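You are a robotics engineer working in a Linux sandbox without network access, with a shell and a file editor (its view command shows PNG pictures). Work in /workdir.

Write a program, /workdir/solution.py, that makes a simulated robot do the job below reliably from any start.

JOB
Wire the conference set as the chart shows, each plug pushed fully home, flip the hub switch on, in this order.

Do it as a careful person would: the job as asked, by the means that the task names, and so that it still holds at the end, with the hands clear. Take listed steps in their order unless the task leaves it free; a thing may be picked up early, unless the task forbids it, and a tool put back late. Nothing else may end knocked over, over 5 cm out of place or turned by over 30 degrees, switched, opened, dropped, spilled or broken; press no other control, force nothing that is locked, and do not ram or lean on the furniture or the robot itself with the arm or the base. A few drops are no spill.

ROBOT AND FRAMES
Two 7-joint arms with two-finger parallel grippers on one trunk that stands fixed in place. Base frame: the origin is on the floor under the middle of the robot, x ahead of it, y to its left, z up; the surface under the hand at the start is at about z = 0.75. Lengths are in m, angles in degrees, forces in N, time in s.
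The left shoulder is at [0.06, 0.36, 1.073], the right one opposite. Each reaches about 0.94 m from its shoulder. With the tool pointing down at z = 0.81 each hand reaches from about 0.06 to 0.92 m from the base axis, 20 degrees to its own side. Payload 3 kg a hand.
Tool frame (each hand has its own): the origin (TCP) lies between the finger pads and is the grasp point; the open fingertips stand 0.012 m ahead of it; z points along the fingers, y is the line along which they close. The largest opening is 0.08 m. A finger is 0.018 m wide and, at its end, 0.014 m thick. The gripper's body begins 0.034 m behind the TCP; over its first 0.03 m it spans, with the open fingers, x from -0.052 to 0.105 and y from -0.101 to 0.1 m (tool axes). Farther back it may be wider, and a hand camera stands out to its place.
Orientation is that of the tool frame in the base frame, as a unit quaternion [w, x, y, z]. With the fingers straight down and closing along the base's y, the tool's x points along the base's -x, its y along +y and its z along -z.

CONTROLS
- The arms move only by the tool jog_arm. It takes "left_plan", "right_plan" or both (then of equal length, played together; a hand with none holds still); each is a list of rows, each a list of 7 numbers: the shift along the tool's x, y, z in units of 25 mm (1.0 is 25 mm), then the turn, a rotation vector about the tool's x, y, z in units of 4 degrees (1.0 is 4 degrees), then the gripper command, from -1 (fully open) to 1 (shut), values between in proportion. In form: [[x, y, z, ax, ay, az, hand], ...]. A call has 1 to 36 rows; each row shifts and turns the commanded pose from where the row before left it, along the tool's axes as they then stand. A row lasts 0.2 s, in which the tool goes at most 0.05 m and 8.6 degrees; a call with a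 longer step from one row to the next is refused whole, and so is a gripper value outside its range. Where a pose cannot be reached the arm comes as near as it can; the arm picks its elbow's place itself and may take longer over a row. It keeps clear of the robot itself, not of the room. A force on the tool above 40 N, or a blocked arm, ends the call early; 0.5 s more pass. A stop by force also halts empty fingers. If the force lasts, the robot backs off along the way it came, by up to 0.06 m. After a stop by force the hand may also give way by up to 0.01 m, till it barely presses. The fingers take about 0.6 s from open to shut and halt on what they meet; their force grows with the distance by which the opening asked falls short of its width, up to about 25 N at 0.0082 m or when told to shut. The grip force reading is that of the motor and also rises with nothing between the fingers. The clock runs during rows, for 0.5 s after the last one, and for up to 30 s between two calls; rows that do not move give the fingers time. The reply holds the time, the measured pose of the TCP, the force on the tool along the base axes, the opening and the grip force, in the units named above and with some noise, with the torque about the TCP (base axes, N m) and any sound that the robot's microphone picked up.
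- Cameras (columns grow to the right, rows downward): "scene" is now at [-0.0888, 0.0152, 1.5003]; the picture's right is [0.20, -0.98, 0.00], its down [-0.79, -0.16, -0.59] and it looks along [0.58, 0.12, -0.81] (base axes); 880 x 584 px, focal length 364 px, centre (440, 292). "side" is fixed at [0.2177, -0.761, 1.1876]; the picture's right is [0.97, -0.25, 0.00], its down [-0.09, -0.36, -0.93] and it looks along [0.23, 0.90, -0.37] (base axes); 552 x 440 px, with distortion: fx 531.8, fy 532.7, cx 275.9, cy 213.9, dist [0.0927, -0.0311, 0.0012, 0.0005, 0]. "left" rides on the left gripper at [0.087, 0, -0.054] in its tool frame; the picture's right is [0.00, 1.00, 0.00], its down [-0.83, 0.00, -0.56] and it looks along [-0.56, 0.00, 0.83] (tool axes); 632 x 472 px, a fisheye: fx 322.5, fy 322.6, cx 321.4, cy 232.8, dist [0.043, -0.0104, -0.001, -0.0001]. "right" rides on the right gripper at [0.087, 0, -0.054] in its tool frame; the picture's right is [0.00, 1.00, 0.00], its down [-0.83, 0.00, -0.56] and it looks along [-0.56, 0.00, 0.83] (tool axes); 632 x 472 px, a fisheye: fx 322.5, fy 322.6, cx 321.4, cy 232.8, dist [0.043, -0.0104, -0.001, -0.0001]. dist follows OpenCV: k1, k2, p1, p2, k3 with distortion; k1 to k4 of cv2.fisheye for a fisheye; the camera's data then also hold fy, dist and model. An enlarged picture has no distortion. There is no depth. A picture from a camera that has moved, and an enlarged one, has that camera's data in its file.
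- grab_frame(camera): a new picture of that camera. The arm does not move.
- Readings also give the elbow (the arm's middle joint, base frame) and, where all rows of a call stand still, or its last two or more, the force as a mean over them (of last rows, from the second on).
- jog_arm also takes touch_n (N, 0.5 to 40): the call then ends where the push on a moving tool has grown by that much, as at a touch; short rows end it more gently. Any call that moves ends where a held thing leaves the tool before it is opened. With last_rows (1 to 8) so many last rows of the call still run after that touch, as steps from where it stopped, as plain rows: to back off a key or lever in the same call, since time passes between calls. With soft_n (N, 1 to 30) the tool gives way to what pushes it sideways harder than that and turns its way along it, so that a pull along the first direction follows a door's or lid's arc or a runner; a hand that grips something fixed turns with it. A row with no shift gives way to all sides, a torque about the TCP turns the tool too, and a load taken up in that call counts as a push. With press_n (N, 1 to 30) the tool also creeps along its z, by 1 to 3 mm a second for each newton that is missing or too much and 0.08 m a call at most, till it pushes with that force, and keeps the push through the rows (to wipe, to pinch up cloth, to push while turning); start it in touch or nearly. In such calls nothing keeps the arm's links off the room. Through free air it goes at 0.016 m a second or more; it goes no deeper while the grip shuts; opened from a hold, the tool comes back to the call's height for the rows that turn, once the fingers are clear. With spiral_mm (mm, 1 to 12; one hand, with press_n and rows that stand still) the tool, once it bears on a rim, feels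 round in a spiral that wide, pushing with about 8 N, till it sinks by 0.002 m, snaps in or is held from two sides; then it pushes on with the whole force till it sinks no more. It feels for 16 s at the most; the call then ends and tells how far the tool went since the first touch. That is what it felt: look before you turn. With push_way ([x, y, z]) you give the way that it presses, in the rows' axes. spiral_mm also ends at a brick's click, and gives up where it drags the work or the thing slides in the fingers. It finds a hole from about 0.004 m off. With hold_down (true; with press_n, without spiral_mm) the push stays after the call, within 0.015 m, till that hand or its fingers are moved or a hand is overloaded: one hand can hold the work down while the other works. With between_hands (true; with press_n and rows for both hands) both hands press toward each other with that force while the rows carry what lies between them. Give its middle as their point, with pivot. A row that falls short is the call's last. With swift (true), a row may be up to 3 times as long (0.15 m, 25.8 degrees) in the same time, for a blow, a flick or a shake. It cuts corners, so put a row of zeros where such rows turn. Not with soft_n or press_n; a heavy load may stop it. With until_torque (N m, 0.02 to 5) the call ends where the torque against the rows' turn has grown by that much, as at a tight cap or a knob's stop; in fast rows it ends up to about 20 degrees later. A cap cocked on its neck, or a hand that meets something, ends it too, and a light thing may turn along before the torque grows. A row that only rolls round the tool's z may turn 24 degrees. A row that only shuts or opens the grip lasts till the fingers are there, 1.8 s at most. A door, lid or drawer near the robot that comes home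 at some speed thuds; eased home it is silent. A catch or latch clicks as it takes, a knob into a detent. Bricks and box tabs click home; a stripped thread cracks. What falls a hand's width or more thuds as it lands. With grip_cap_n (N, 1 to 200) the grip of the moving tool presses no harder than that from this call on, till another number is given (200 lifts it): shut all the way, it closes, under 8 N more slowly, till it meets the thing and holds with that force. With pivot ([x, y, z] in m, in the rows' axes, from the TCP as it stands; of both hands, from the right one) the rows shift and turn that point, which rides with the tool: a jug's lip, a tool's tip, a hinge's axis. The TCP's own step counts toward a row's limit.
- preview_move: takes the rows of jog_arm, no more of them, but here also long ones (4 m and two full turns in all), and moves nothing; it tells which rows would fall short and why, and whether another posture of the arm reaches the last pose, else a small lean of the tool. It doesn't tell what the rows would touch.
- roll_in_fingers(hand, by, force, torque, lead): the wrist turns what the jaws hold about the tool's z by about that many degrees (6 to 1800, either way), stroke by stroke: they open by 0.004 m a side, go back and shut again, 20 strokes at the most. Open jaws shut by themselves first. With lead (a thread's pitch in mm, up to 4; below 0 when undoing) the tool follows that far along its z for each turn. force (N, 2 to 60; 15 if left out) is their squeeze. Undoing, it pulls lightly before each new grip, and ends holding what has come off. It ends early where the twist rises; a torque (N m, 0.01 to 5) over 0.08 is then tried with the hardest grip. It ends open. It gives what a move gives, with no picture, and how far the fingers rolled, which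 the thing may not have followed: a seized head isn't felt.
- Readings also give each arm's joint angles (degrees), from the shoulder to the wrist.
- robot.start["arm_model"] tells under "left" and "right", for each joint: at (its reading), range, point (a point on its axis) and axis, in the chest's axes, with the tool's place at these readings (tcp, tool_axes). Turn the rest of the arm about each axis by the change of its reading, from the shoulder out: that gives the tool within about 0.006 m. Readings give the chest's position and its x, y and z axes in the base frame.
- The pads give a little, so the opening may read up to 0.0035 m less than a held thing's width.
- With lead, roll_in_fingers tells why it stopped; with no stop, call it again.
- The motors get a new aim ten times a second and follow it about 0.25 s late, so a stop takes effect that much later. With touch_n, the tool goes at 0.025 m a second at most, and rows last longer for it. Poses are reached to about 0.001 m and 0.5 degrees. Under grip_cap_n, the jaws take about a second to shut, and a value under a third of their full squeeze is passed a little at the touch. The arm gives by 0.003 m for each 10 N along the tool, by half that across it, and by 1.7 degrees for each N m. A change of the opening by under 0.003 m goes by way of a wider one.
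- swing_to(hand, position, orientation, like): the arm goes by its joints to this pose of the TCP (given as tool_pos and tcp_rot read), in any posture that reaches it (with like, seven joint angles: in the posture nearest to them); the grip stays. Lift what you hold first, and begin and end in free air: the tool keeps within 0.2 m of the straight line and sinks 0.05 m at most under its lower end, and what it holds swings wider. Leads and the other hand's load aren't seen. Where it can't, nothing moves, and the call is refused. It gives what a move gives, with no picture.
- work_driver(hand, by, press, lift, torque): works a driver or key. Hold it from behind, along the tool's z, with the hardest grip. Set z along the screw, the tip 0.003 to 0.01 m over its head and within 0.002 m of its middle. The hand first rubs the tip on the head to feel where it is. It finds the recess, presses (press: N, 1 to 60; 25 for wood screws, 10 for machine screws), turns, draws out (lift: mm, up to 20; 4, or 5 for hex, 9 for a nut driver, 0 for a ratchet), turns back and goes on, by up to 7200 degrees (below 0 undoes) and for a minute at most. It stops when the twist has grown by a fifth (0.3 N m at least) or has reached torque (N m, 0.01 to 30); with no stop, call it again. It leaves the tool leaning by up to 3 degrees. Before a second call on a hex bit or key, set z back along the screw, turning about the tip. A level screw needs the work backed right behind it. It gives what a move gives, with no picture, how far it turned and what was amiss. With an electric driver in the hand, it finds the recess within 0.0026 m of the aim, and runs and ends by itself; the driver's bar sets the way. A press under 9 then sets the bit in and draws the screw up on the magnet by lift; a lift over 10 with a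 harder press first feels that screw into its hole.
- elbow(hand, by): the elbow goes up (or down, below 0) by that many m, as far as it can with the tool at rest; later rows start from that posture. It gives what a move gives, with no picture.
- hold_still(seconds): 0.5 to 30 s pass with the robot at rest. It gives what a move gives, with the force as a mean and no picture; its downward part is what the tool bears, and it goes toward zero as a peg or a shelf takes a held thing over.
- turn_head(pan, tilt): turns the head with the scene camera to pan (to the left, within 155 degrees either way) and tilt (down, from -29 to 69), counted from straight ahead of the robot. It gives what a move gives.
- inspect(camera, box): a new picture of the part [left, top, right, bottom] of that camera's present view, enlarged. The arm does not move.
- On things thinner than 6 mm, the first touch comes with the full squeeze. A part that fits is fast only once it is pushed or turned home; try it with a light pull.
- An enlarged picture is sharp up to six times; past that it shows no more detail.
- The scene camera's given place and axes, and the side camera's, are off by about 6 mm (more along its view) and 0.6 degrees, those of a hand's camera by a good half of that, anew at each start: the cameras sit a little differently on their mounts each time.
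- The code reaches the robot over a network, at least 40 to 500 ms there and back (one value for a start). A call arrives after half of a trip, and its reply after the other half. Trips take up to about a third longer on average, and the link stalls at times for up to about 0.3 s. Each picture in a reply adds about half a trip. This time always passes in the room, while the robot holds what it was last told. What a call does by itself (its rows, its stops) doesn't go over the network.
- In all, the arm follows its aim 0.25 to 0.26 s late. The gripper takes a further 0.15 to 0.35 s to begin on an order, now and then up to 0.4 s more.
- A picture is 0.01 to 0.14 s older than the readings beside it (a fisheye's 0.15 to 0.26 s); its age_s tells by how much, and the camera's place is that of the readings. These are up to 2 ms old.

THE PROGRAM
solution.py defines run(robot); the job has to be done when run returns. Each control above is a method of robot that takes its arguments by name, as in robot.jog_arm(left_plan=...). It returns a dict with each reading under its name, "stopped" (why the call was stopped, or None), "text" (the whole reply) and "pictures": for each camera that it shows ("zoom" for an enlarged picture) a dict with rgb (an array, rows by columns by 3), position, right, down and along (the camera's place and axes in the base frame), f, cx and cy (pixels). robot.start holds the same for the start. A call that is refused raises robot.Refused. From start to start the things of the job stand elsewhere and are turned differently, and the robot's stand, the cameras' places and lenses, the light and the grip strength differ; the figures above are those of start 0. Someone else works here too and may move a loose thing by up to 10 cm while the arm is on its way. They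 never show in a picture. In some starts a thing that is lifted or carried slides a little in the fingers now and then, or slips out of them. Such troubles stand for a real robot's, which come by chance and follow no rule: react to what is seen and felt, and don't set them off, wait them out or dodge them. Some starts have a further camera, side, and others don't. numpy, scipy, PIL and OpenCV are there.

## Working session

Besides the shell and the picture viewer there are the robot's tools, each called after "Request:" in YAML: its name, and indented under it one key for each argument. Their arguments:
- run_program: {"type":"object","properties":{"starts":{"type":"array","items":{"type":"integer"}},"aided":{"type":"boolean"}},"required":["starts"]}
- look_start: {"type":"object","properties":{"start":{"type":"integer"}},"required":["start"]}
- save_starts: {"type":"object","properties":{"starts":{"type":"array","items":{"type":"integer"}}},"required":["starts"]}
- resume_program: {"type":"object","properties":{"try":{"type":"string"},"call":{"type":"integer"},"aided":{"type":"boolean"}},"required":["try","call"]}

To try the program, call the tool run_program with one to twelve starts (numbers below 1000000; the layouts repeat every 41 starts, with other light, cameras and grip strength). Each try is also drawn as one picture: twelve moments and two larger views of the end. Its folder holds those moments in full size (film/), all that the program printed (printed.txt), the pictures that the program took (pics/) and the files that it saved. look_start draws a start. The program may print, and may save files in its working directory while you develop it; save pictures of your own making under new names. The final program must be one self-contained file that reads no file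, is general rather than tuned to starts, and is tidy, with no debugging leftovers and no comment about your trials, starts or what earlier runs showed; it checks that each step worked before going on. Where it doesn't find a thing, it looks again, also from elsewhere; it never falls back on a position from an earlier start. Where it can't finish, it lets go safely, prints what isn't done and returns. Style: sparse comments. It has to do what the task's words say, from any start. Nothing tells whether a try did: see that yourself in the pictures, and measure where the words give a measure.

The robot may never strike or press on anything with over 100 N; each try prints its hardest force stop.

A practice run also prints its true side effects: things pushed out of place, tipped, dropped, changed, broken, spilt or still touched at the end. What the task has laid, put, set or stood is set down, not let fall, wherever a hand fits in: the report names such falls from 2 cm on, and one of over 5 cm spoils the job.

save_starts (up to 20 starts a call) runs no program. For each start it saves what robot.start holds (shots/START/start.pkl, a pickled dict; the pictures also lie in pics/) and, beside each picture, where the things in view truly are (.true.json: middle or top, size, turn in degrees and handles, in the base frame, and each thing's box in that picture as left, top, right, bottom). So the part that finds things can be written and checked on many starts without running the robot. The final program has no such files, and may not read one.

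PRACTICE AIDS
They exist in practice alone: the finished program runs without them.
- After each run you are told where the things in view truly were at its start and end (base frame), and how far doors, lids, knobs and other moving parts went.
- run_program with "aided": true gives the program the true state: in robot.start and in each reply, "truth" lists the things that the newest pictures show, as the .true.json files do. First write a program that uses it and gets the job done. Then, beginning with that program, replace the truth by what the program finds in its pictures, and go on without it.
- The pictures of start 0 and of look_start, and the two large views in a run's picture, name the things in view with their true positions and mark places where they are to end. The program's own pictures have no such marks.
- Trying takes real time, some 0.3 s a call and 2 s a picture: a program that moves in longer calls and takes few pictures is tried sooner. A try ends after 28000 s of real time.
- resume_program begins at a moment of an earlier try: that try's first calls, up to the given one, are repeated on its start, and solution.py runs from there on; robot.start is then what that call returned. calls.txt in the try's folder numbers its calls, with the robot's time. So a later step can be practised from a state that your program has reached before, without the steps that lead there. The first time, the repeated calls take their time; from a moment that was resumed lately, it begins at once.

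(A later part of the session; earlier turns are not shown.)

Request:
run_program:
  starts: [170,166,133,135,136,137,138,139,140,142]

```text
start 170: the program ran to its end; ended at 672 s after 315 calls; force stops 0; side effects: none; picture: runs/040_start170/film.png
truly, at the start (base frame, m): black lead middle [0.294, 0.327, 0.752]; black plug middle [0.428, 0.37, 0.756], turned -87.0 degrees; black plug middle [0.43, 0.297, 0.756], turned -87.0 degrees; white lead middle [0.402, -0.028, 0.752]; white plug middle [0.541, -0.046, 0.755], turned -110.0 degrees; white plug middle [0.513, -0.111, 0.755], turned -111.0 degrees; red lead middle [0.356, 0.038, 0.754]; red plug middle [0.497, 0.092, 0.756], turned -79.0 degrees; red plug middle [0.483, 0.04, 0.756], turned -74.0 degrees; blue lead middle [0.379, 0.259, 0.753]; blue plug middle [0.52, 0.251, 0.756], turned -107.0 degrees; blue plug middle [0.499, 0.182, 0.756], turned -107.0 degrees; green lead middle [0.384, -0.202, 0.752]; green plug middle [0.523, -0.226, 0.756], turned -115.0 degrees; green plug middle [0.493, -0.292, 0.756], turned -115.0 degrees; hub switch middle [0.61, 0.059, 0.814], slid to 0.0 (shut 0.0, open 0.012)
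truly, at the end (base frame, m): black lead middle [0.468, 0.357, 0.766]; black plug middle [0.577, 0.515, 0.782], turned -91.0 degrees; black plug middle [0.575, 0.189, 0.782], turned -89.0 degrees; white lead middle [0.453, 0.274, 0.765]; white plug middle [0.577, 0.403, 0.782], turned -85.0 degrees; white plug middle [0.576, 0.151, 0.782], turned -89.0 degrees; red lead middle [0.448, 0.206, 0.762]; red plug middle [0.581, 0.28, 0.782], turned -90.0 degrees; red plug middle [0.579, 0.113, 0.782], turned -89.0 degrees; blue lead middle [0.446, 0.003, 0.763]; blue plug middle [0.58, 0.075, 0.782], turned -89.0 degrees; blue plug middle [0.581, -0.067, 0.782], turned -90.0 degrees; green lead middle [0.453, -0.079, 0.763]; green plug middle [0.58, 0.037, 0.781], turned -91.0 degrees; green plug middle [0.581, -0.197, 0.782], turned -90.0 degrees; hub switch middle [0.629, 0.048, 0.814], slid to 0.012 (shut 0.0, open 0.012)
truly, parts that move: hub switch slides from 0 (shut) to 12 (open) mm: 0 at the start, 0 to 12 on the way, 12 at the end
18:red Rin | 37:red in | 60:pull-blu tilt8 67:blu- tilt8 73:blu- 91:pull-blu 102:blu in | 117:blu in | REFUSED 126 swing_to it found no way there; nothing moved
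REFUSED 127 swing_to it found no way there; nothing moved
REFUSED 128 swing_to it found no way there; nothing moved
134:pull-bla-FAIL 154:pull-bla 165:bla in | 183:bla in | 204:pull-whi 214:whi in | 230:whi in | 245:gre in | 261:gre in | bla51/-0.0 whi84/0.5 red88/0.1 bla44/0.0 whi85/0.2 red88/0.3 blu88/0.4 gre83/1.5 Rpress_home blu88/0.2 gre84/0.1 All ten plugs are home and the hub is switched on.
clock 671.5 calls 312

start 166: the program ran to its end; ended at 493 s after 239 calls; force stops 1, the hardest at 40 N; side effects: none; picture: runs/040_start166/film.png
truly, at the start (base frame, m): black lead middle [0.344, 0.359, 0.752]; black plug middle [0.477, 0.4, 0.756], turned -88.0 degrees; black plug middle [0.48, 0.328, 0.756], turned -88.0 degrees; white lead middle [0.358, -0.125, 0.752]; white plug middle [0.495, -0.096, 0.755], turned -93.0 degrees; white plug middle [0.491, -0.168, 0.755], turned -93.0 degrees; red lead middle [0.36, 0.027, 0.753]; red plug middle [0.496, 0.067, 0.756], turned -88.0 degrees; red plug middle [0.498, -0.005, 0.756], turned -89.0 degrees; blue lead middle [0.333, 0.114, 0.753]; blue plug middle [0.448, 0.198, 0.756], turned -68.0 degrees; blue plug middle [0.473, 0.13, 0.756], turned -68.0 degrees; green lead middle [0.302, -0.366, 0.752]; green plug middle [0.406, -0.27, 0.756], turned -62.0 degrees; green plug middle [0.44, -0.333, 0.756], turned -62.0 degrees; hub switch middle [0.611, -0.038, 0.814], slid to 0.0 (shut 0.0, open 0.012)
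truly, at the end (base frame, m): black lead middle [0.464, 0.25, 0.764]; black plug middle [0.579, 0.408, 0.782], turned -90.0 degrees; black plug middle [0.57, 0.091, 0.781], turned -88.0 degrees; white lead middle [0.452, 0.186, 0.765]; white plug middle [0.575, 0.306, 0.782], turned -96.0 degrees; white plug middle [0.572, 0.053, 0.782], turned -88.0 degrees; red lead middle [0.448, 0.094, 0.762]; red plug middle [0.581, 0.2, 0.782], turned -89.0 degrees; red plug middle [0.576, 0.015, 0.782], turned -87.0 degrees; blue lead middle [0.45, -0.062, 0.764]; blue plug middle [0.578, -0.023, 0.782], turned -87.0 degrees; blue plug middle [0.58, -0.157, 0.782], turned -94.0 degrees; green lead middle [0.455, -0.187, 0.763]; green plug middle [0.579, -0.06, 0.782], turned -88.0 degrees; green plug middle [0.58, -0.312, 0.782], turned -92.0 degrees; hub switch middle [0.628, -0.048, 0.814], slid to 0.012 (shut 0.0, open 0.012)
truly, parts that move: hub switch slides from 0 (shut) to 12 (open) mm: 0 at the start, 0 to 12 on the way, 12 at the end
18:red Rin | 36:red in | 51:bla in | 68:bla in | 84:whi in | 100:whi in | [STOP 113 set_fingers   limit at 40] 116:gre in | 131:gre~relay lay_down 147:gre in | REFUSED 153 swing_to it found no way there; nothing moved
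172:pull-blu 183:blu in | 198:blu in | bla50/0.0 whi87/0.2 red89/0.3 bla46/0.4 whi84/0.3 red89/0.3 blu88/0.2 gre85/0.8 blu88/0.4 gre84/0.3 All ten plugs are home and the hub is switched on.
clock 492.5 calls 238

start 133: the program ran to its end; ended at 790 s after 351 calls; force stops 0; side effects: none; picture: runs/040_start133/film.png
truly, at the start (base frame, m): black lead middle [0.376, 0.285, 0.754]; black plug middle [0.466, 0.393, 0.756], turned -55.0 degrees; black plug middle [0.507, 0.334, 0.756], turned -56.0 degrees; white lead middle [0.294, -0.026, 0.752]; white plug middle [0.432, -0.005, 0.755], turned -96.0 degrees; white plug middle [0.424, -0.076, 0.755], turned -96.0 degrees; red lead middle [0.384, 0.001, 0.753]; red plug middle [0.519, 0.044, 0.756], turned -87.0 degrees; red plug middle [0.523, -0.028, 0.756], turned -87.0 degrees; blue lead middle [0.365, 0.176, 0.752]; blue plug middle [0.506, 0.165, 0.756], turned -109.0 degrees; blue plug middle [0.482, 0.097, 0.756], turned -109.0 degrees; green lead middle [0.38, -0.195, 0.752]; green plug middle [0.517, -0.159, 0.756], turned -90.0 degrees; green plug middle [0.517, -0.231, 0.756], turned -90.0 degrees; hub switch middle [0.623, -0.036, 0.814], slid to 0.0 (shut 0.0, open 0.012)
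truly, at the end (base frame, m): black lead middle [0.466, 0.252, 0.764]; black plug middle [0.577, 0.411, 0.782], turned -87.0 degrees; black plug middle [0.579, 0.096, 0.782], turned -91.0 degrees; white lead middle [0.453, 0.167, 0.764]; white plug middle [0.576, 0.288, 0.782], turned -85.0 degrees; white plug middle [0.579, 0.058, 0.782], turned -90.0 degrees; red lead middle [0.449, 0.107, 0.761]; red plug middle [0.581, 0.192, 0.782], turned -90.0 degrees; red plug middle [0.581, 0.02, 0.782], turned -90.0 degrees; blue lead middle [0.447, -0.102, 0.764]; blue plug middle [0.581, -0.018, 0.782], turned -90.0 degrees; blue plug middle [0.579, -0.164, 0.782], turned -86.0 degrees; green lead middle [0.45, -0.176, 0.765]; green plug middle [0.58, -0.056, 0.782], turned -91.0 degrees; green plug middle [0.572, -0.303, 0.782], turned -96.0 degrees; hub switch middle [0.629, -0.046, 0.814], slid to 0.012 (shut 0.0, open 0.012)
truly, parts that move: hub switch slides from 0 (shut) to 12 (open) mm: 0 at the start, 0 to 12 on the way, 12 at the end
18:red in | 34:red in | 57:pull-blu 72:blu- 84:blu~relay lay_down 100:blu- 110:blu in | 125:blu in | 140:bla in | 155:bla Rin | 180:pull-whi 193:whi- 204:whi in | tilt-20 223:whi- tilt-18 236:whi- 251:pull-whi tilt-20 261:whi in | 283:pull-gre 295:gre in | 311:gre in | bla49/-0.1 whi85/0.9 red90/0.4 bla44/-0.3 whi86/0.3 red91/0.0 blu90/-0.1 gre85/-0.1 blu87/0.0 gre81/-0.0 All ten plugs are home and the hub is switched on.
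clock 790.3 calls 351

start 135: the program ran to its end; ended at 758 s after 322 calls; force stops 1, the hardest at 40 N; side effects: none; picture: runs/040_start135/film.png
truly, at the start (base frame, m): black lead middle [0.332, 0.188, 0.753]; black plug middle [0.455, 0.251, 0.756], turned -77.0 degrees; black plug middle [0.473, 0.182, 0.756], turned -84.0 degrees; white lead middle [0.33, -0.055, 0.753]; white plug middle [0.462, 0.0, 0.755], turned -85.0 degrees; white plug middle [0.466, -0.081, 0.755], turned -80.0 degrees; red lead middle [0.384, -0.024, 0.752]; red plug middle [0.503, 0.04, 0.756], turned -87.0 degrees; red plug middle [0.53, -0.027, 0.756], turned -79.0 degrees; blue lead middle [0.369, 0.185, 0.754]; blue plug middle [0.507, 0.218, 0.756], turned -91.0 degrees; blue plug middle [0.504, 0.146, 0.756], turned -92.0 degrees; green lead middle [0.332, -0.185, 0.752]; green plug middle [0.468, -0.224, 0.756], turned -121.0 degrees; green plug middle [0.431, -0.286, 0.756], turned -121.0 degrees; hub switch middle [0.617, -0.042, 0.814], slid to 0.0 (shut 0.0, open 0.012)
truly, at the end (base frame, m): black lead middle [0.467, 0.253, 0.767]; black plug middle [0.575, 0.09, 0.782], turned 87.0 degrees; black plug middle [0.579, 0.41, 0.782], turned 90.0 degrees; white lead middle [0.452, 0.182, 0.766]; white plug middle [0.576, 0.312, 0.783], turned -83.0 degrees; white plug middle [0.573, 0.053, 0.782], turned -93.0 degrees; red lead middle [0.443, 0.097, 0.763]; red plug middle [0.581, 0.172, 0.782], turned -89.0 degrees; red plug middle [0.573, 0.015, 0.782], turned -93.0 degrees; blue lead middle [0.442, -0.098, 0.763]; blue plug middle [0.571, -0.023, 0.782], turned -93.0 degrees; blue plug middle [0.581, -0.179, 0.782],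 turned -89.0 degrees; green lead middle [0.45, -0.19, 0.765]; green plug middle [0.569, -0.061, 0.782], turned -93.0 degrees; green plug middle [0.58, -0.309, 0.782], turned -88.0 degrees; hub switch middle [0.618, -0.054, 0.814], slid to 0.012 (shut 0.0, open 0.012)
truly, parts that move: hub switch slides from 0 (shut) to 12 (open) mm: 0 at the start, 0 to 12 on the way, 12 at the end
19:red in | 35:red in | 58:pull-blu 69:blu in | 85:blu Rin | [STOP 116 carry_block he force on the tool passed its limit at 40 N] fetch_block 136:pull-bla 147:bla in | 163:bla in | 186:pull-whi 198:whi~relay lay_down 216:whi~relay lay_down 234:whi in | 252:whi in | 267:gre in | 282:gre in | bla53/-0.2 whi82/0.6 red89/0.1 bla46/0.1 whi83/0.1 red88/0.0 blu88/0.0 gre84/-0.3 blu89/0.1 gre85/0.7 All ten plugs are home and the hub is switched on.
clock 757.9 calls 322

start 136: the program ran to its end; ended at 658 s after 310 calls; force stops 1, the hardest at 40 N; side effects: none; picture: runs/040_start136/film.png
truly, at the start (base frame, m): black lead middle [0.38, 0.292, 0.752]; black plug middle [0.515, 0.326, 0.756], turned -91.0 degrees; black plug middle [0.514, 0.254, 0.756], turned -91.0 degrees; white lead middle [0.307, -0.086, 0.753]; white plug middle [0.439, -0.075, 0.755], turned -101.0 degrees; white plug middle [0.439, -0.151, 0.755], turned -110.0 degrees; red lead middle [0.382, -0.073, 0.753]; red plug middle [0.513, -0.017, 0.756], turned -82.0 degrees; red plug middle [0.522, -0.088, 0.756], turned -86.0 degrees; blue lead middle [0.358, 0.114, 0.752]; blue plug middle [0.47, 0.201, 0.756], turned -67.0 degrees; blue plug middle [0.498, 0.135, 0.756], turned -67.0 degrees; green lead middle [0.364, -0.287, 0.752]; green plug middle [0.504, -0.268,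 0.756], turned -97.0 degrees; green plug middle [0.495, -0.339, 0.756], turned -97.0 degrees; hub switch middle [0.626, -0.034, 0.814], slid to 0.0 (shut 0.0, open 0.012)
truly, at the end (base frame, m): black lead middle [0.465, 0.247, 0.764]; black plug middle [0.579, 0.404, 0.782], turned -90.0 degrees; black plug middle [0.577, 0.096, 0.782], turned -90.0 degrees; white lead middle [0.49, 0.177, 0.768]; white plug middle [0.577, 0.057, 0.782], turned -90.0 degrees; white plug middle [0.579, 0.306, 0.782], turned -87.0 degrees; red lead middle [0.447, 0.072, 0.762]; red plug middle [0.575, 0.18, 0.782], turned -74.0 degrees; red plug middle [0.58, 0.019, 0.782], turned -90.0 degrees; blue lead middle [0.445, -0.078, 0.764]; blue plug middle [0.58, -0.019, 0.782], turned -89.0 degrees; blue plug middle [0.578, -0.158, 0.782], turned -96.0 degrees; green lead middle [0.454, -0.176, 0.763]; green plug middle [0.58, -0.056, 0.782], turned -89.0 degrees; green plug middle [0.581, -0.298, 0.782], turned -90.0 degrees; hub switch middle [0.629, -0.046, 0.814], slid to 0.012 (shut 0.0, open 0.012)
truly, parts that move: hub switch slides from 0 (shut) to 12 (open) mm: 0 at the start, 0 to 12 on the way, 12 at the end
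19:red in | 35:red in | [STOP 63 carry_block he force on the tool passed its limit at 40 N] fetch_block 75:bla in | 91:bla in | 102:pull-whi-FAIL 121:pull-whi 132:whi- 143:whi~relay lay_down 159:whi in | 174:whi~relay lay_down tilt-6 190:whi in | 205:gre in | 221:gre in | 244:pull-blu 255:blu in | 270:blu in | bla55/-0.1 whi83/0.4 red83/0.2 bla45/0.1 whi82/0.2 red90/0.3 blu90/0.3 gre85/-0.0 blu86/0.2 gre85/0.1 All ten plugs are home and the hub is switched on.
clock 657.8 calls 310

start 137: the program ran to its end; ended at 557 s after 282 calls; force stops 1, the hardest at 40 N; side effects: none; picture: runs/040_start137/film.png
truly, at the start (base frame, m): black lead middle [0.335, 0.242, 0.752]; black plug middle [0.474, 0.249, 0.756], turned -100.0 degrees; black plug middle [0.461, 0.178, 0.756], turned -100.0 degrees; white lead middle [0.271, -0.05, 0.75]; white plug middle [0.393, 0.009, 0.755], turned -84.0 degrees; white plug middle [0.413, -0.064, 0.755], turned -81.0 degrees; red lead middle [0.352, -0.054, 0.753]; red plug middle [0.498, -0.02, 0.756], turned -95.0 degrees; red plug middle [0.479, -0.098, 0.756], turned -83.0 degrees; blue lead middle [0.393, 0.179, 0.753]; blue plug middle [0.53, 0.215, 0.756], turned -91.0 degrees; blue plug middle [0.529, 0.143, 0.756], turned -91.0 degrees; green lead middle [0.375, -0.318, 0.752]; green plug middle [0.488, -0.231, 0.756], turned -67.0 degrees; green plug middle [0.515, -0.298, 0.756], turned -67.0 degrees; hub switch middle [0.623, -0.038, 0.814], slid to 0.0 (shut 0.0, open 0.012)
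truly, at the end (base frame, m): black lead middle [0.461, 0.244, 0.764]; black plug middle [0.578, 0.401, 0.782], turned -90.0 degrees; black plug middle [0.568, 0.09, 0.782], turned -86.0 degrees; white lead middle [0.45, 0.176, 0.765]; white plug middle [0.578, 0.288, 0.782], turned -89.0 degrees; white plug middle [0.57, 0.052, 0.782], turned -86.0 degrees; red lead middle [0.444, 0.095, 0.762]; red plug middle [0.58, 0.179, 0.782], turned -88.0 degrees; red plug middle [0.575, 0.014, 0.782], turned -86.0 degrees; blue lead middle [0.449, -0.074, 0.763]; blue plug middle [0.577, -0.023, 0.782], turned -87.0 degrees; blue plug middle [0.582, -0.167, 0.782], turned -90.0 degrees; green lead middle [0.454, -0.189, 0.764]; green plug middle [0.579, -0.061, 0.782], turned -87.0 degrees; green plug middle [0.581, -0.307, 0.782], turned -89.0 degrees; hub switch middle [0.628, -0.048, 0.814], slid to 0.012 (shut 0.0, open 0.012)
truly, parts that move: hub switch slides from 0 (shut) to 12 (open) mm: 0 at the start, 0 to 12 on the way, 12 at the end
19:red in | 35:red in | 58:pull-blu 69:blu in | 84:blu in | 100:bla in | 115:bla in | 134:whi in | 150:whi~relay lay_down tilt18 162:whi- tilt18 168:whi- [STOP 176 set_fingers  limit at 40 ] 183:pull-whi tilt-6 193:whi in | 208:gre~relay lay_down 227:gre in | 242:gre in | bla45/0.0 whi86/0.1 red87/0.4 bla37/0.0 whi76/-0.0 red87/0.2 blu87/0.2 gre82/0.1 blu88/0.4 gre83/0.1 All ten plugs are home and the hub is switched on.
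clock 557.3 calls 282

start 138: the program ran to its end; ended at 603 s after 289 calls; force stops 0; side effects: none; picture: runs/040_start138/film.png
truly, at the start (base frame, m): black lead middle [0.389, 0.35, 0.752]; black plug middle [0.527, 0.325, 0.756], turned -115.0 degrees; black plug middle [0.496, 0.26, 0.756], turned -115.0 degrees; white lead middle [0.297, -0.043, 0.752]; white plug middle [0.434, -0.062, 0.756], turned -116.0 degrees; white plug middle [0.408, -0.128, 0.755], turned -112.0 degrees; red lead middle [0.368, -0.002, 0.753]; red plug middle [0.507, 0.018, 0.756], turned -93.0 degrees; red plug middle [0.501, -0.053, 0.756], turned -98.0 degrees; blue lead middle [0.334, 0.089, 0.754]; blue plug middle [0.486, 0.136, 0.756], turned -82.0 degrees; blue plug middle [0.452, 0.067, 0.756], turned -74.0 degrees; green lead middle [0.357, -0.309, 0.752]; green plug middle [0.498, -0.314, 0.756], turned -107.0 degrees; green plug middle [0.477, -0.383, 0.756], turned -107.0 degrees; hub switch middle [0.614, -0.039, 0.814], slid to 0.0 (shut 0.0, open 0.012)
truly, at the end (base frame, m): black lead middle [0.46, 0.25, 0.764]; black plug middle [0.573, 0.404, 0.782], turned -90.0 degrees; black plug middle [0.573, 0.093, 0.782], turned -92.0 degrees; white lead middle [0.452, 0.184, 0.765]; white plug middle [0.578, 0.31, 0.782], turned -92.0 degrees; white plug middle [0.571, 0.055, 0.782], turned -92.0 degrees; red lead middle [0.451, 0.137, 0.766]; red plug middle [0.581, 0.2, 0.782], turned -91.0 degrees; red plug middle [0.572, 0.017, 0.782], turned -93.0 degrees; blue lead middle [0.441, -0.101, 0.764]; blue plug middle [0.571, -0.021, 0.782], turned -93.0 degrees; blue plug middle [0.579, -0.16, 0.782], turned -85.0 degrees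; green lead middle [0.45, -0.183, 0.763]; green plug middle [0.569, -0.059, 0.782], turned -93.0 degrees; green plug middle [0.581, -0.308, 0.782], turned -90.0 degrees; hub switch middle [0.618, -0.051, 0.814], slid to 0.012 (shut 0.0, open 0.012)
truly, parts that move: hub switch slides from 0 (shut) to 12 (open) mm: 0 at the start, 0 to 12 on the way, 12 at the end
18:red in | 34:red in | fetch_block 77:bla in | 93:bla in | 115:pull-whi tilt-8 121:whi- tilt-6 127:whi- 145:pull-whi 155:whi in | 170:whi in | 185:gre in | 200:gre in | 223:pull-blu 234:blu in | 249:blu in | bla56/-0.0 whi88/0.1 red90/0.2 bla47/0.5 whi86/0.3 red88/0.2 blu87/0.3 gre83/0.2 blu86/0.2 gre84/0.1 All ten plugs are home and the hub is switched on.
clock 603.1 calls 289

start 139: the program ran to its end; ended at 549 s after 269 calls; force stops 0; side effects: none; picture: runs/040_start139/film.png
truly, at the start (base frame, m): black lead middle [0.341, 0.25, 0.755]; black plug middle [0.438, 0.358, 0.756], turned -57.0 degrees; black plug middle [0.47, 0.291, 0.756], turned -53.0 degrees; white lead middle [0.348, -0.111, 0.752]; white plug middle [0.485, -0.141, 0.755], turned -117.0 degrees; white plug middle [0.452, -0.205, 0.755], turned -117.0 degrees; red lead middle [0.382, 0.024, 0.752]; red plug middle [0.524, 0.014, 0.756], turned -109.0 degrees; red plug middle [0.501, -0.054, 0.756], turned -109.0 degrees; blue lead middle [0.333, 0.259, 0.753]; blue plug middle [0.464, 0.211, 0.757], turned -127.0 degrees; blue plug middle [0.426, 0.15, 0.756], turned -125.0 degrees; green lead middle [0.323, -0.265, 0.752]; green plug middle [0.463, -0.253, 0.756], turned -100.0 degrees; green plug middle [0.451, -0.324, 0.756], turned -100.0 degrees; hub switch middle [0.611, -0.038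, 0.814], slid to 0.0 (shut 0.0, open 0.012)
truly, at the end (base frame, m): black lead middle [0.462, 0.249, 0.767]; black plug middle [0.575, 0.094, 0.782], turned 87.0 degrees; black plug middle [0.577, 0.395, 0.782], turned 86.0 degrees; white lead middle [0.45, 0.182, 0.766]; white plug middle [0.577, 0.294, 0.782], turned -94.0 degrees; white plug middle [0.573, 0.056, 0.782], turned -93.0 degrees; red lead middle [0.445, 0.119, 0.763]; red plug middle [0.58, 0.198, 0.782], turned -92.0 degrees; red plug middle [0.573, 0.018, 0.782], turned -93.0 degrees; blue lead middle [0.441, -0.084, 0.763]; blue plug middle [0.572, -0.02, 0.782], turned -93.0 degrees; blue plug middle [0.581, -0.155, 0.782], turned -91.0 degrees; green lead middle [0.45, -0.182, 0.764]; green plug middle [0.569, -0.058, 0.782], turned -94.0 degrees; green plug middle [0.581, -0.308, 0.782], turned -90.0 degrees; hub switch middle [0.619, -0.051, 0.814], slid to 0.012 (shut 0.0, open 0.012)
truly, parts that move: hub switch slides from 0 (shut) to 12 (open) mm: 0 at the start, 0 to 12 on the way, 12 at the end
18:red in | 34:red in | 58:pull-blu 69:blu in | 84:blu in | 106:pull-bla 116:bla in | 131:bla in | 154:pull-whi 165:whi~relay lay_down 181:whi in | 196:whi in | 211:gre in | 229:gre in | bla50/-0.2 whi86/-0.3 red88/-0.2 bla48/0.2 whi85/0.2 red87/0.2 blu88/0.2 gre81/-0.0 blu89/0.3 gre83/0.1 All ten plugs are home and the hub is switched on.
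clock 548.5 calls 269

start 140: the program ran to its end; ended at 460 s after 251 calls; force stops 0; side effects: none; picture: runs/040_start140/film.png
truly, at the start (base frame, m): black lead middle [0.295, 0.304, 0.752]; black plug middle [0.417, 0.372, 0.756], turned -76.0 degrees; black plug middle [0.435, 0.302, 0.756], turned -76.0 degrees; white lead middle [0.368, -0.153, 0.752]; white plug middle [0.49, -0.084, 0.755], turned -76.0 degrees; white plug middle [0.507, -0.154, 0.755], turned -78.0 degrees; red lead middle [0.344, 0.042, 0.752]; red plug middle [0.485, 0.05, 0.756], turned -101.0 degrees; red plug middle [0.471, -0.02, 0.756], turned -101.0 degrees; blue lead middle [0.36, 0.202, 0.752]; blue plug middle [0.502, 0.206, 0.756], turned -103.0 degrees; blue plug middle [0.485, 0.136, 0.756], turned -103.0 degrees; green lead middle [0.324, -0.25, 0.753]; green plug middle [0.465, -0.232, 0.756], turned -97.0 degrees; green plug middle [0.454, -0.299, 0.756], turned -103.0 degrees; hub switch middle [0.614, -0.038, 0.814], slid to 0.0 (shut 0.0, open 0.012)
truly, at the end (base frame, m): black lead middle [0.459, 0.246, 0.764]; black plug middle [0.576, 0.402, 0.782], turned -84.0 degrees; black plug middle [0.57, 0.093, 0.782], turned -92.0 degrees; white lead middle [0.447, 0.176, 0.765]; white plug middle [0.576, 0.296, 0.782], turned -82.0 degrees; white plug middle [0.568, 0.055, 0.782], turned -92.0 degrees; red lead middle [0.442, 0.093, 0.763]; red plug middle [0.581, 0.177, 0.782], turned -90.0 degrees; red plug middle [0.57, 0.017, 0.782], turned -91.0 degrees; blue lead middle [0.441, -0.103, 0.764]; blue plug middle [0.569, -0.021, 0.782], turned -92.0 degrees; blue plug middle [0.581, -0.166, 0.782], turned -92.0 degrees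; green lead middle [0.449, -0.186, 0.763]; green plug middle [0.567, -0.059, 0.782], turned -91.0 degrees; green plug middle [0.581, -0.302, 0.782], turned -90.0 degrees; hub switch middle [0.617, -0.05, 0.814], slid to 0.012 (shut 0.0, open 0.012)
truly, parts that move: hub switch slides from 0 (shut) to 12 (open) mm: 0 at the start, 0 to 12 on the way, 12 at the end
19:red in | 34:red Rin | 51:bla in | 66:bla in | 82:whi in | 99:whi in | 118:gre in | 134:gre in | 156:pull-blu 167:blu in | 185:blu~relay lay_down 201:blu in | bla46/0.2 whi83/0.6 red89/0.2 bla42/0.1 whi84/0.0 red89/1.0 Rpress_home blu89/0.2 gre84/0.0 blu88/0.4 gre85/0.1 All ten plugs are home and the hub is switched on.
clock 460.4 calls 251

start 142: the program ran to its end; ended at 620 s after 290 calls; force stops 0; side effects: none; picture: runs/040_start142/film.png
truly, at the start (base frame, m): black lead middle [0.343, 0.358, 0.752]; black plug middle [0.479, 0.326, 0.756], turned -118.0 degrees; black plug middle [0.446, 0.262, 0.756], turned -118.0 degrees; white lead middle [0.357, -0.14, 0.752]; white plug middle [0.498, -0.137, 0.755], turned -101.0 degrees; white plug middle [0.478, -0.207, 0.755], turned -103.0 degrees; red lead middle [0.351, -0.077, 0.754]; red plug middle [0.464, 0.004, 0.756], turned -66.0 degrees; red plug middle [0.494, -0.061, 0.756], turned -70.0 degrees; blue lead middle [0.389, 0.297, 0.753]; blue plug middle [0.52, 0.249, 0.756], turned -122.0 degrees; blue plug middle [0.482, 0.188, 0.756], turned -122.0 degrees; green lead middle [0.325, -0.348, 0.752]; green plug middle [0.437, -0.261, 0.756], turned -67.0 degrees; green plug middle [0.465, -0.327, 0.756], turned -67.0 degrees; hub switch middle [0.606, -0.042, 0.814], slid to 0.0 (shut 0.0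, open 0.012)
truly, at the end (base frame, m): black lead middle [0.461, 0.258, 0.764]; black plug middle [0.577, 0.422, 0.782], turned -88.0 degrees; black plug middle [0.559, 0.089, 0.782], turned -91.0 degrees; white lead middle [0.522, 0.156, 0.774]; white plug middle [0.577, 0.298, 0.782], turned 94.0 degrees; white plug middle [0.559, 0.05, 0.782], turned 90.0 degrees; red lead middle [0.44, 0.116, 0.762]; red plug middle [0.581, 0.2, 0.782], turned -89.0 degrees; red plug middle [0.561, 0.013, 0.782], turned -91.0 degrees; blue lead middle [0.436, -0.105, 0.763]; blue plug middle [0.561, -0.026, 0.782], turned -90.0 degrees; blue plug middle [0.579, -0.17, 0.782], turned -87.0 degrees; green lead middle [0.441, -0.185, 0.765]; green plug middle [0.56, -0.063, 0.782], turned -90.0 degrees; green plug middle [0.575, -0.297, 0.782], turned -84.0 degrees; hub switch middle [0.609, -0.054, 0.814], slid to 0.012 (shut 0.0, open 0.012)
truly, parts that move: hub switch slides from 0 (shut) to 12 (open) mm: 0 at the start, 0 to 12 on the way, 12 at the end
18:red in | 33:red in | 56:pull-blu 67:blu in | 83:blu Rin | 102:bla Rin | 119:bla in | 141:pull-whi tilt8 152:whi~relay lay_down 168:whi in | 184:whi~relay lay_down 201:whi in | 216:gre in | 231:gre~relay lay_down 250:gre in | bla51/0.1 whi85/0.4 red89/0.0 bla47/-0.1 whi87/0.3 red89/-0.1 blu90/0.0 gre85/-0.2 blu88/0.2 gre81/-0.0 All ten plugs are home and the hub is switched on.
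clock 620.1 calls 290
```

```bash
cd /workdir && ls && wc -l src/*.py && cat build.sh
```

```text
M3.pkl
ba.py
build.sh
dev.py
ed.py
grid.py
hold.py
hv.py
hvm.py
ik.py
ik2.py
ins.py
mkres.py
mont.py
ortho.py
pics
reg.py
runs
sc.py
scm.py
shots
solution.py
src
src_036
start0
t1.py
t10.py
t11.py
t12.py
t13.py
t14.py
t15.py
t16.py
t17.py
t18.py
t19.py
t2.py
t20.py
t21.py
t22.py
t23.py
t24.py
t3.py
t4.py
t5.py
t6.py
t7.py
t8.py
t9.py
tr.sh
v
   145 src/10_base.py
    43 src/20_mount.py
    92 src/30_socket.py
    40 src/35_block.py
   141 src/40_plug.py
    68 src/45_joints.py
   132 src/50_arm.py
   158 src/60_bench.py
    73 src/65_trace.py
   305 src/70_plan.py
   130 src/72_tow.py
    13 src/75_switch.py
   472 src/80_job.py
    59 src/base0.py
    25 src/e1.py
    29 src/e2.py
    66 src/e3.py
    95 src/e4.py
    50 src/e5.py
    74 src/rec.py
     1 src/x1.py
    17 src/x2.py
     7 src/x3.py
    28 src/x4.py
    26 src/x5.py
    18 src/x6.py
    12 src/x7.py
    37 src/x8.py
  2356 total
#!/bin/sh
# build.sh final | build.sh dev [extra.py]
cd /workdir
if [ "$1" = final ]; then cat src/[0-9]*.py > solution.py; else cat src/[0-9]*.py src/rec.py $2 > solution.py; fi
python -c "import solution"
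```

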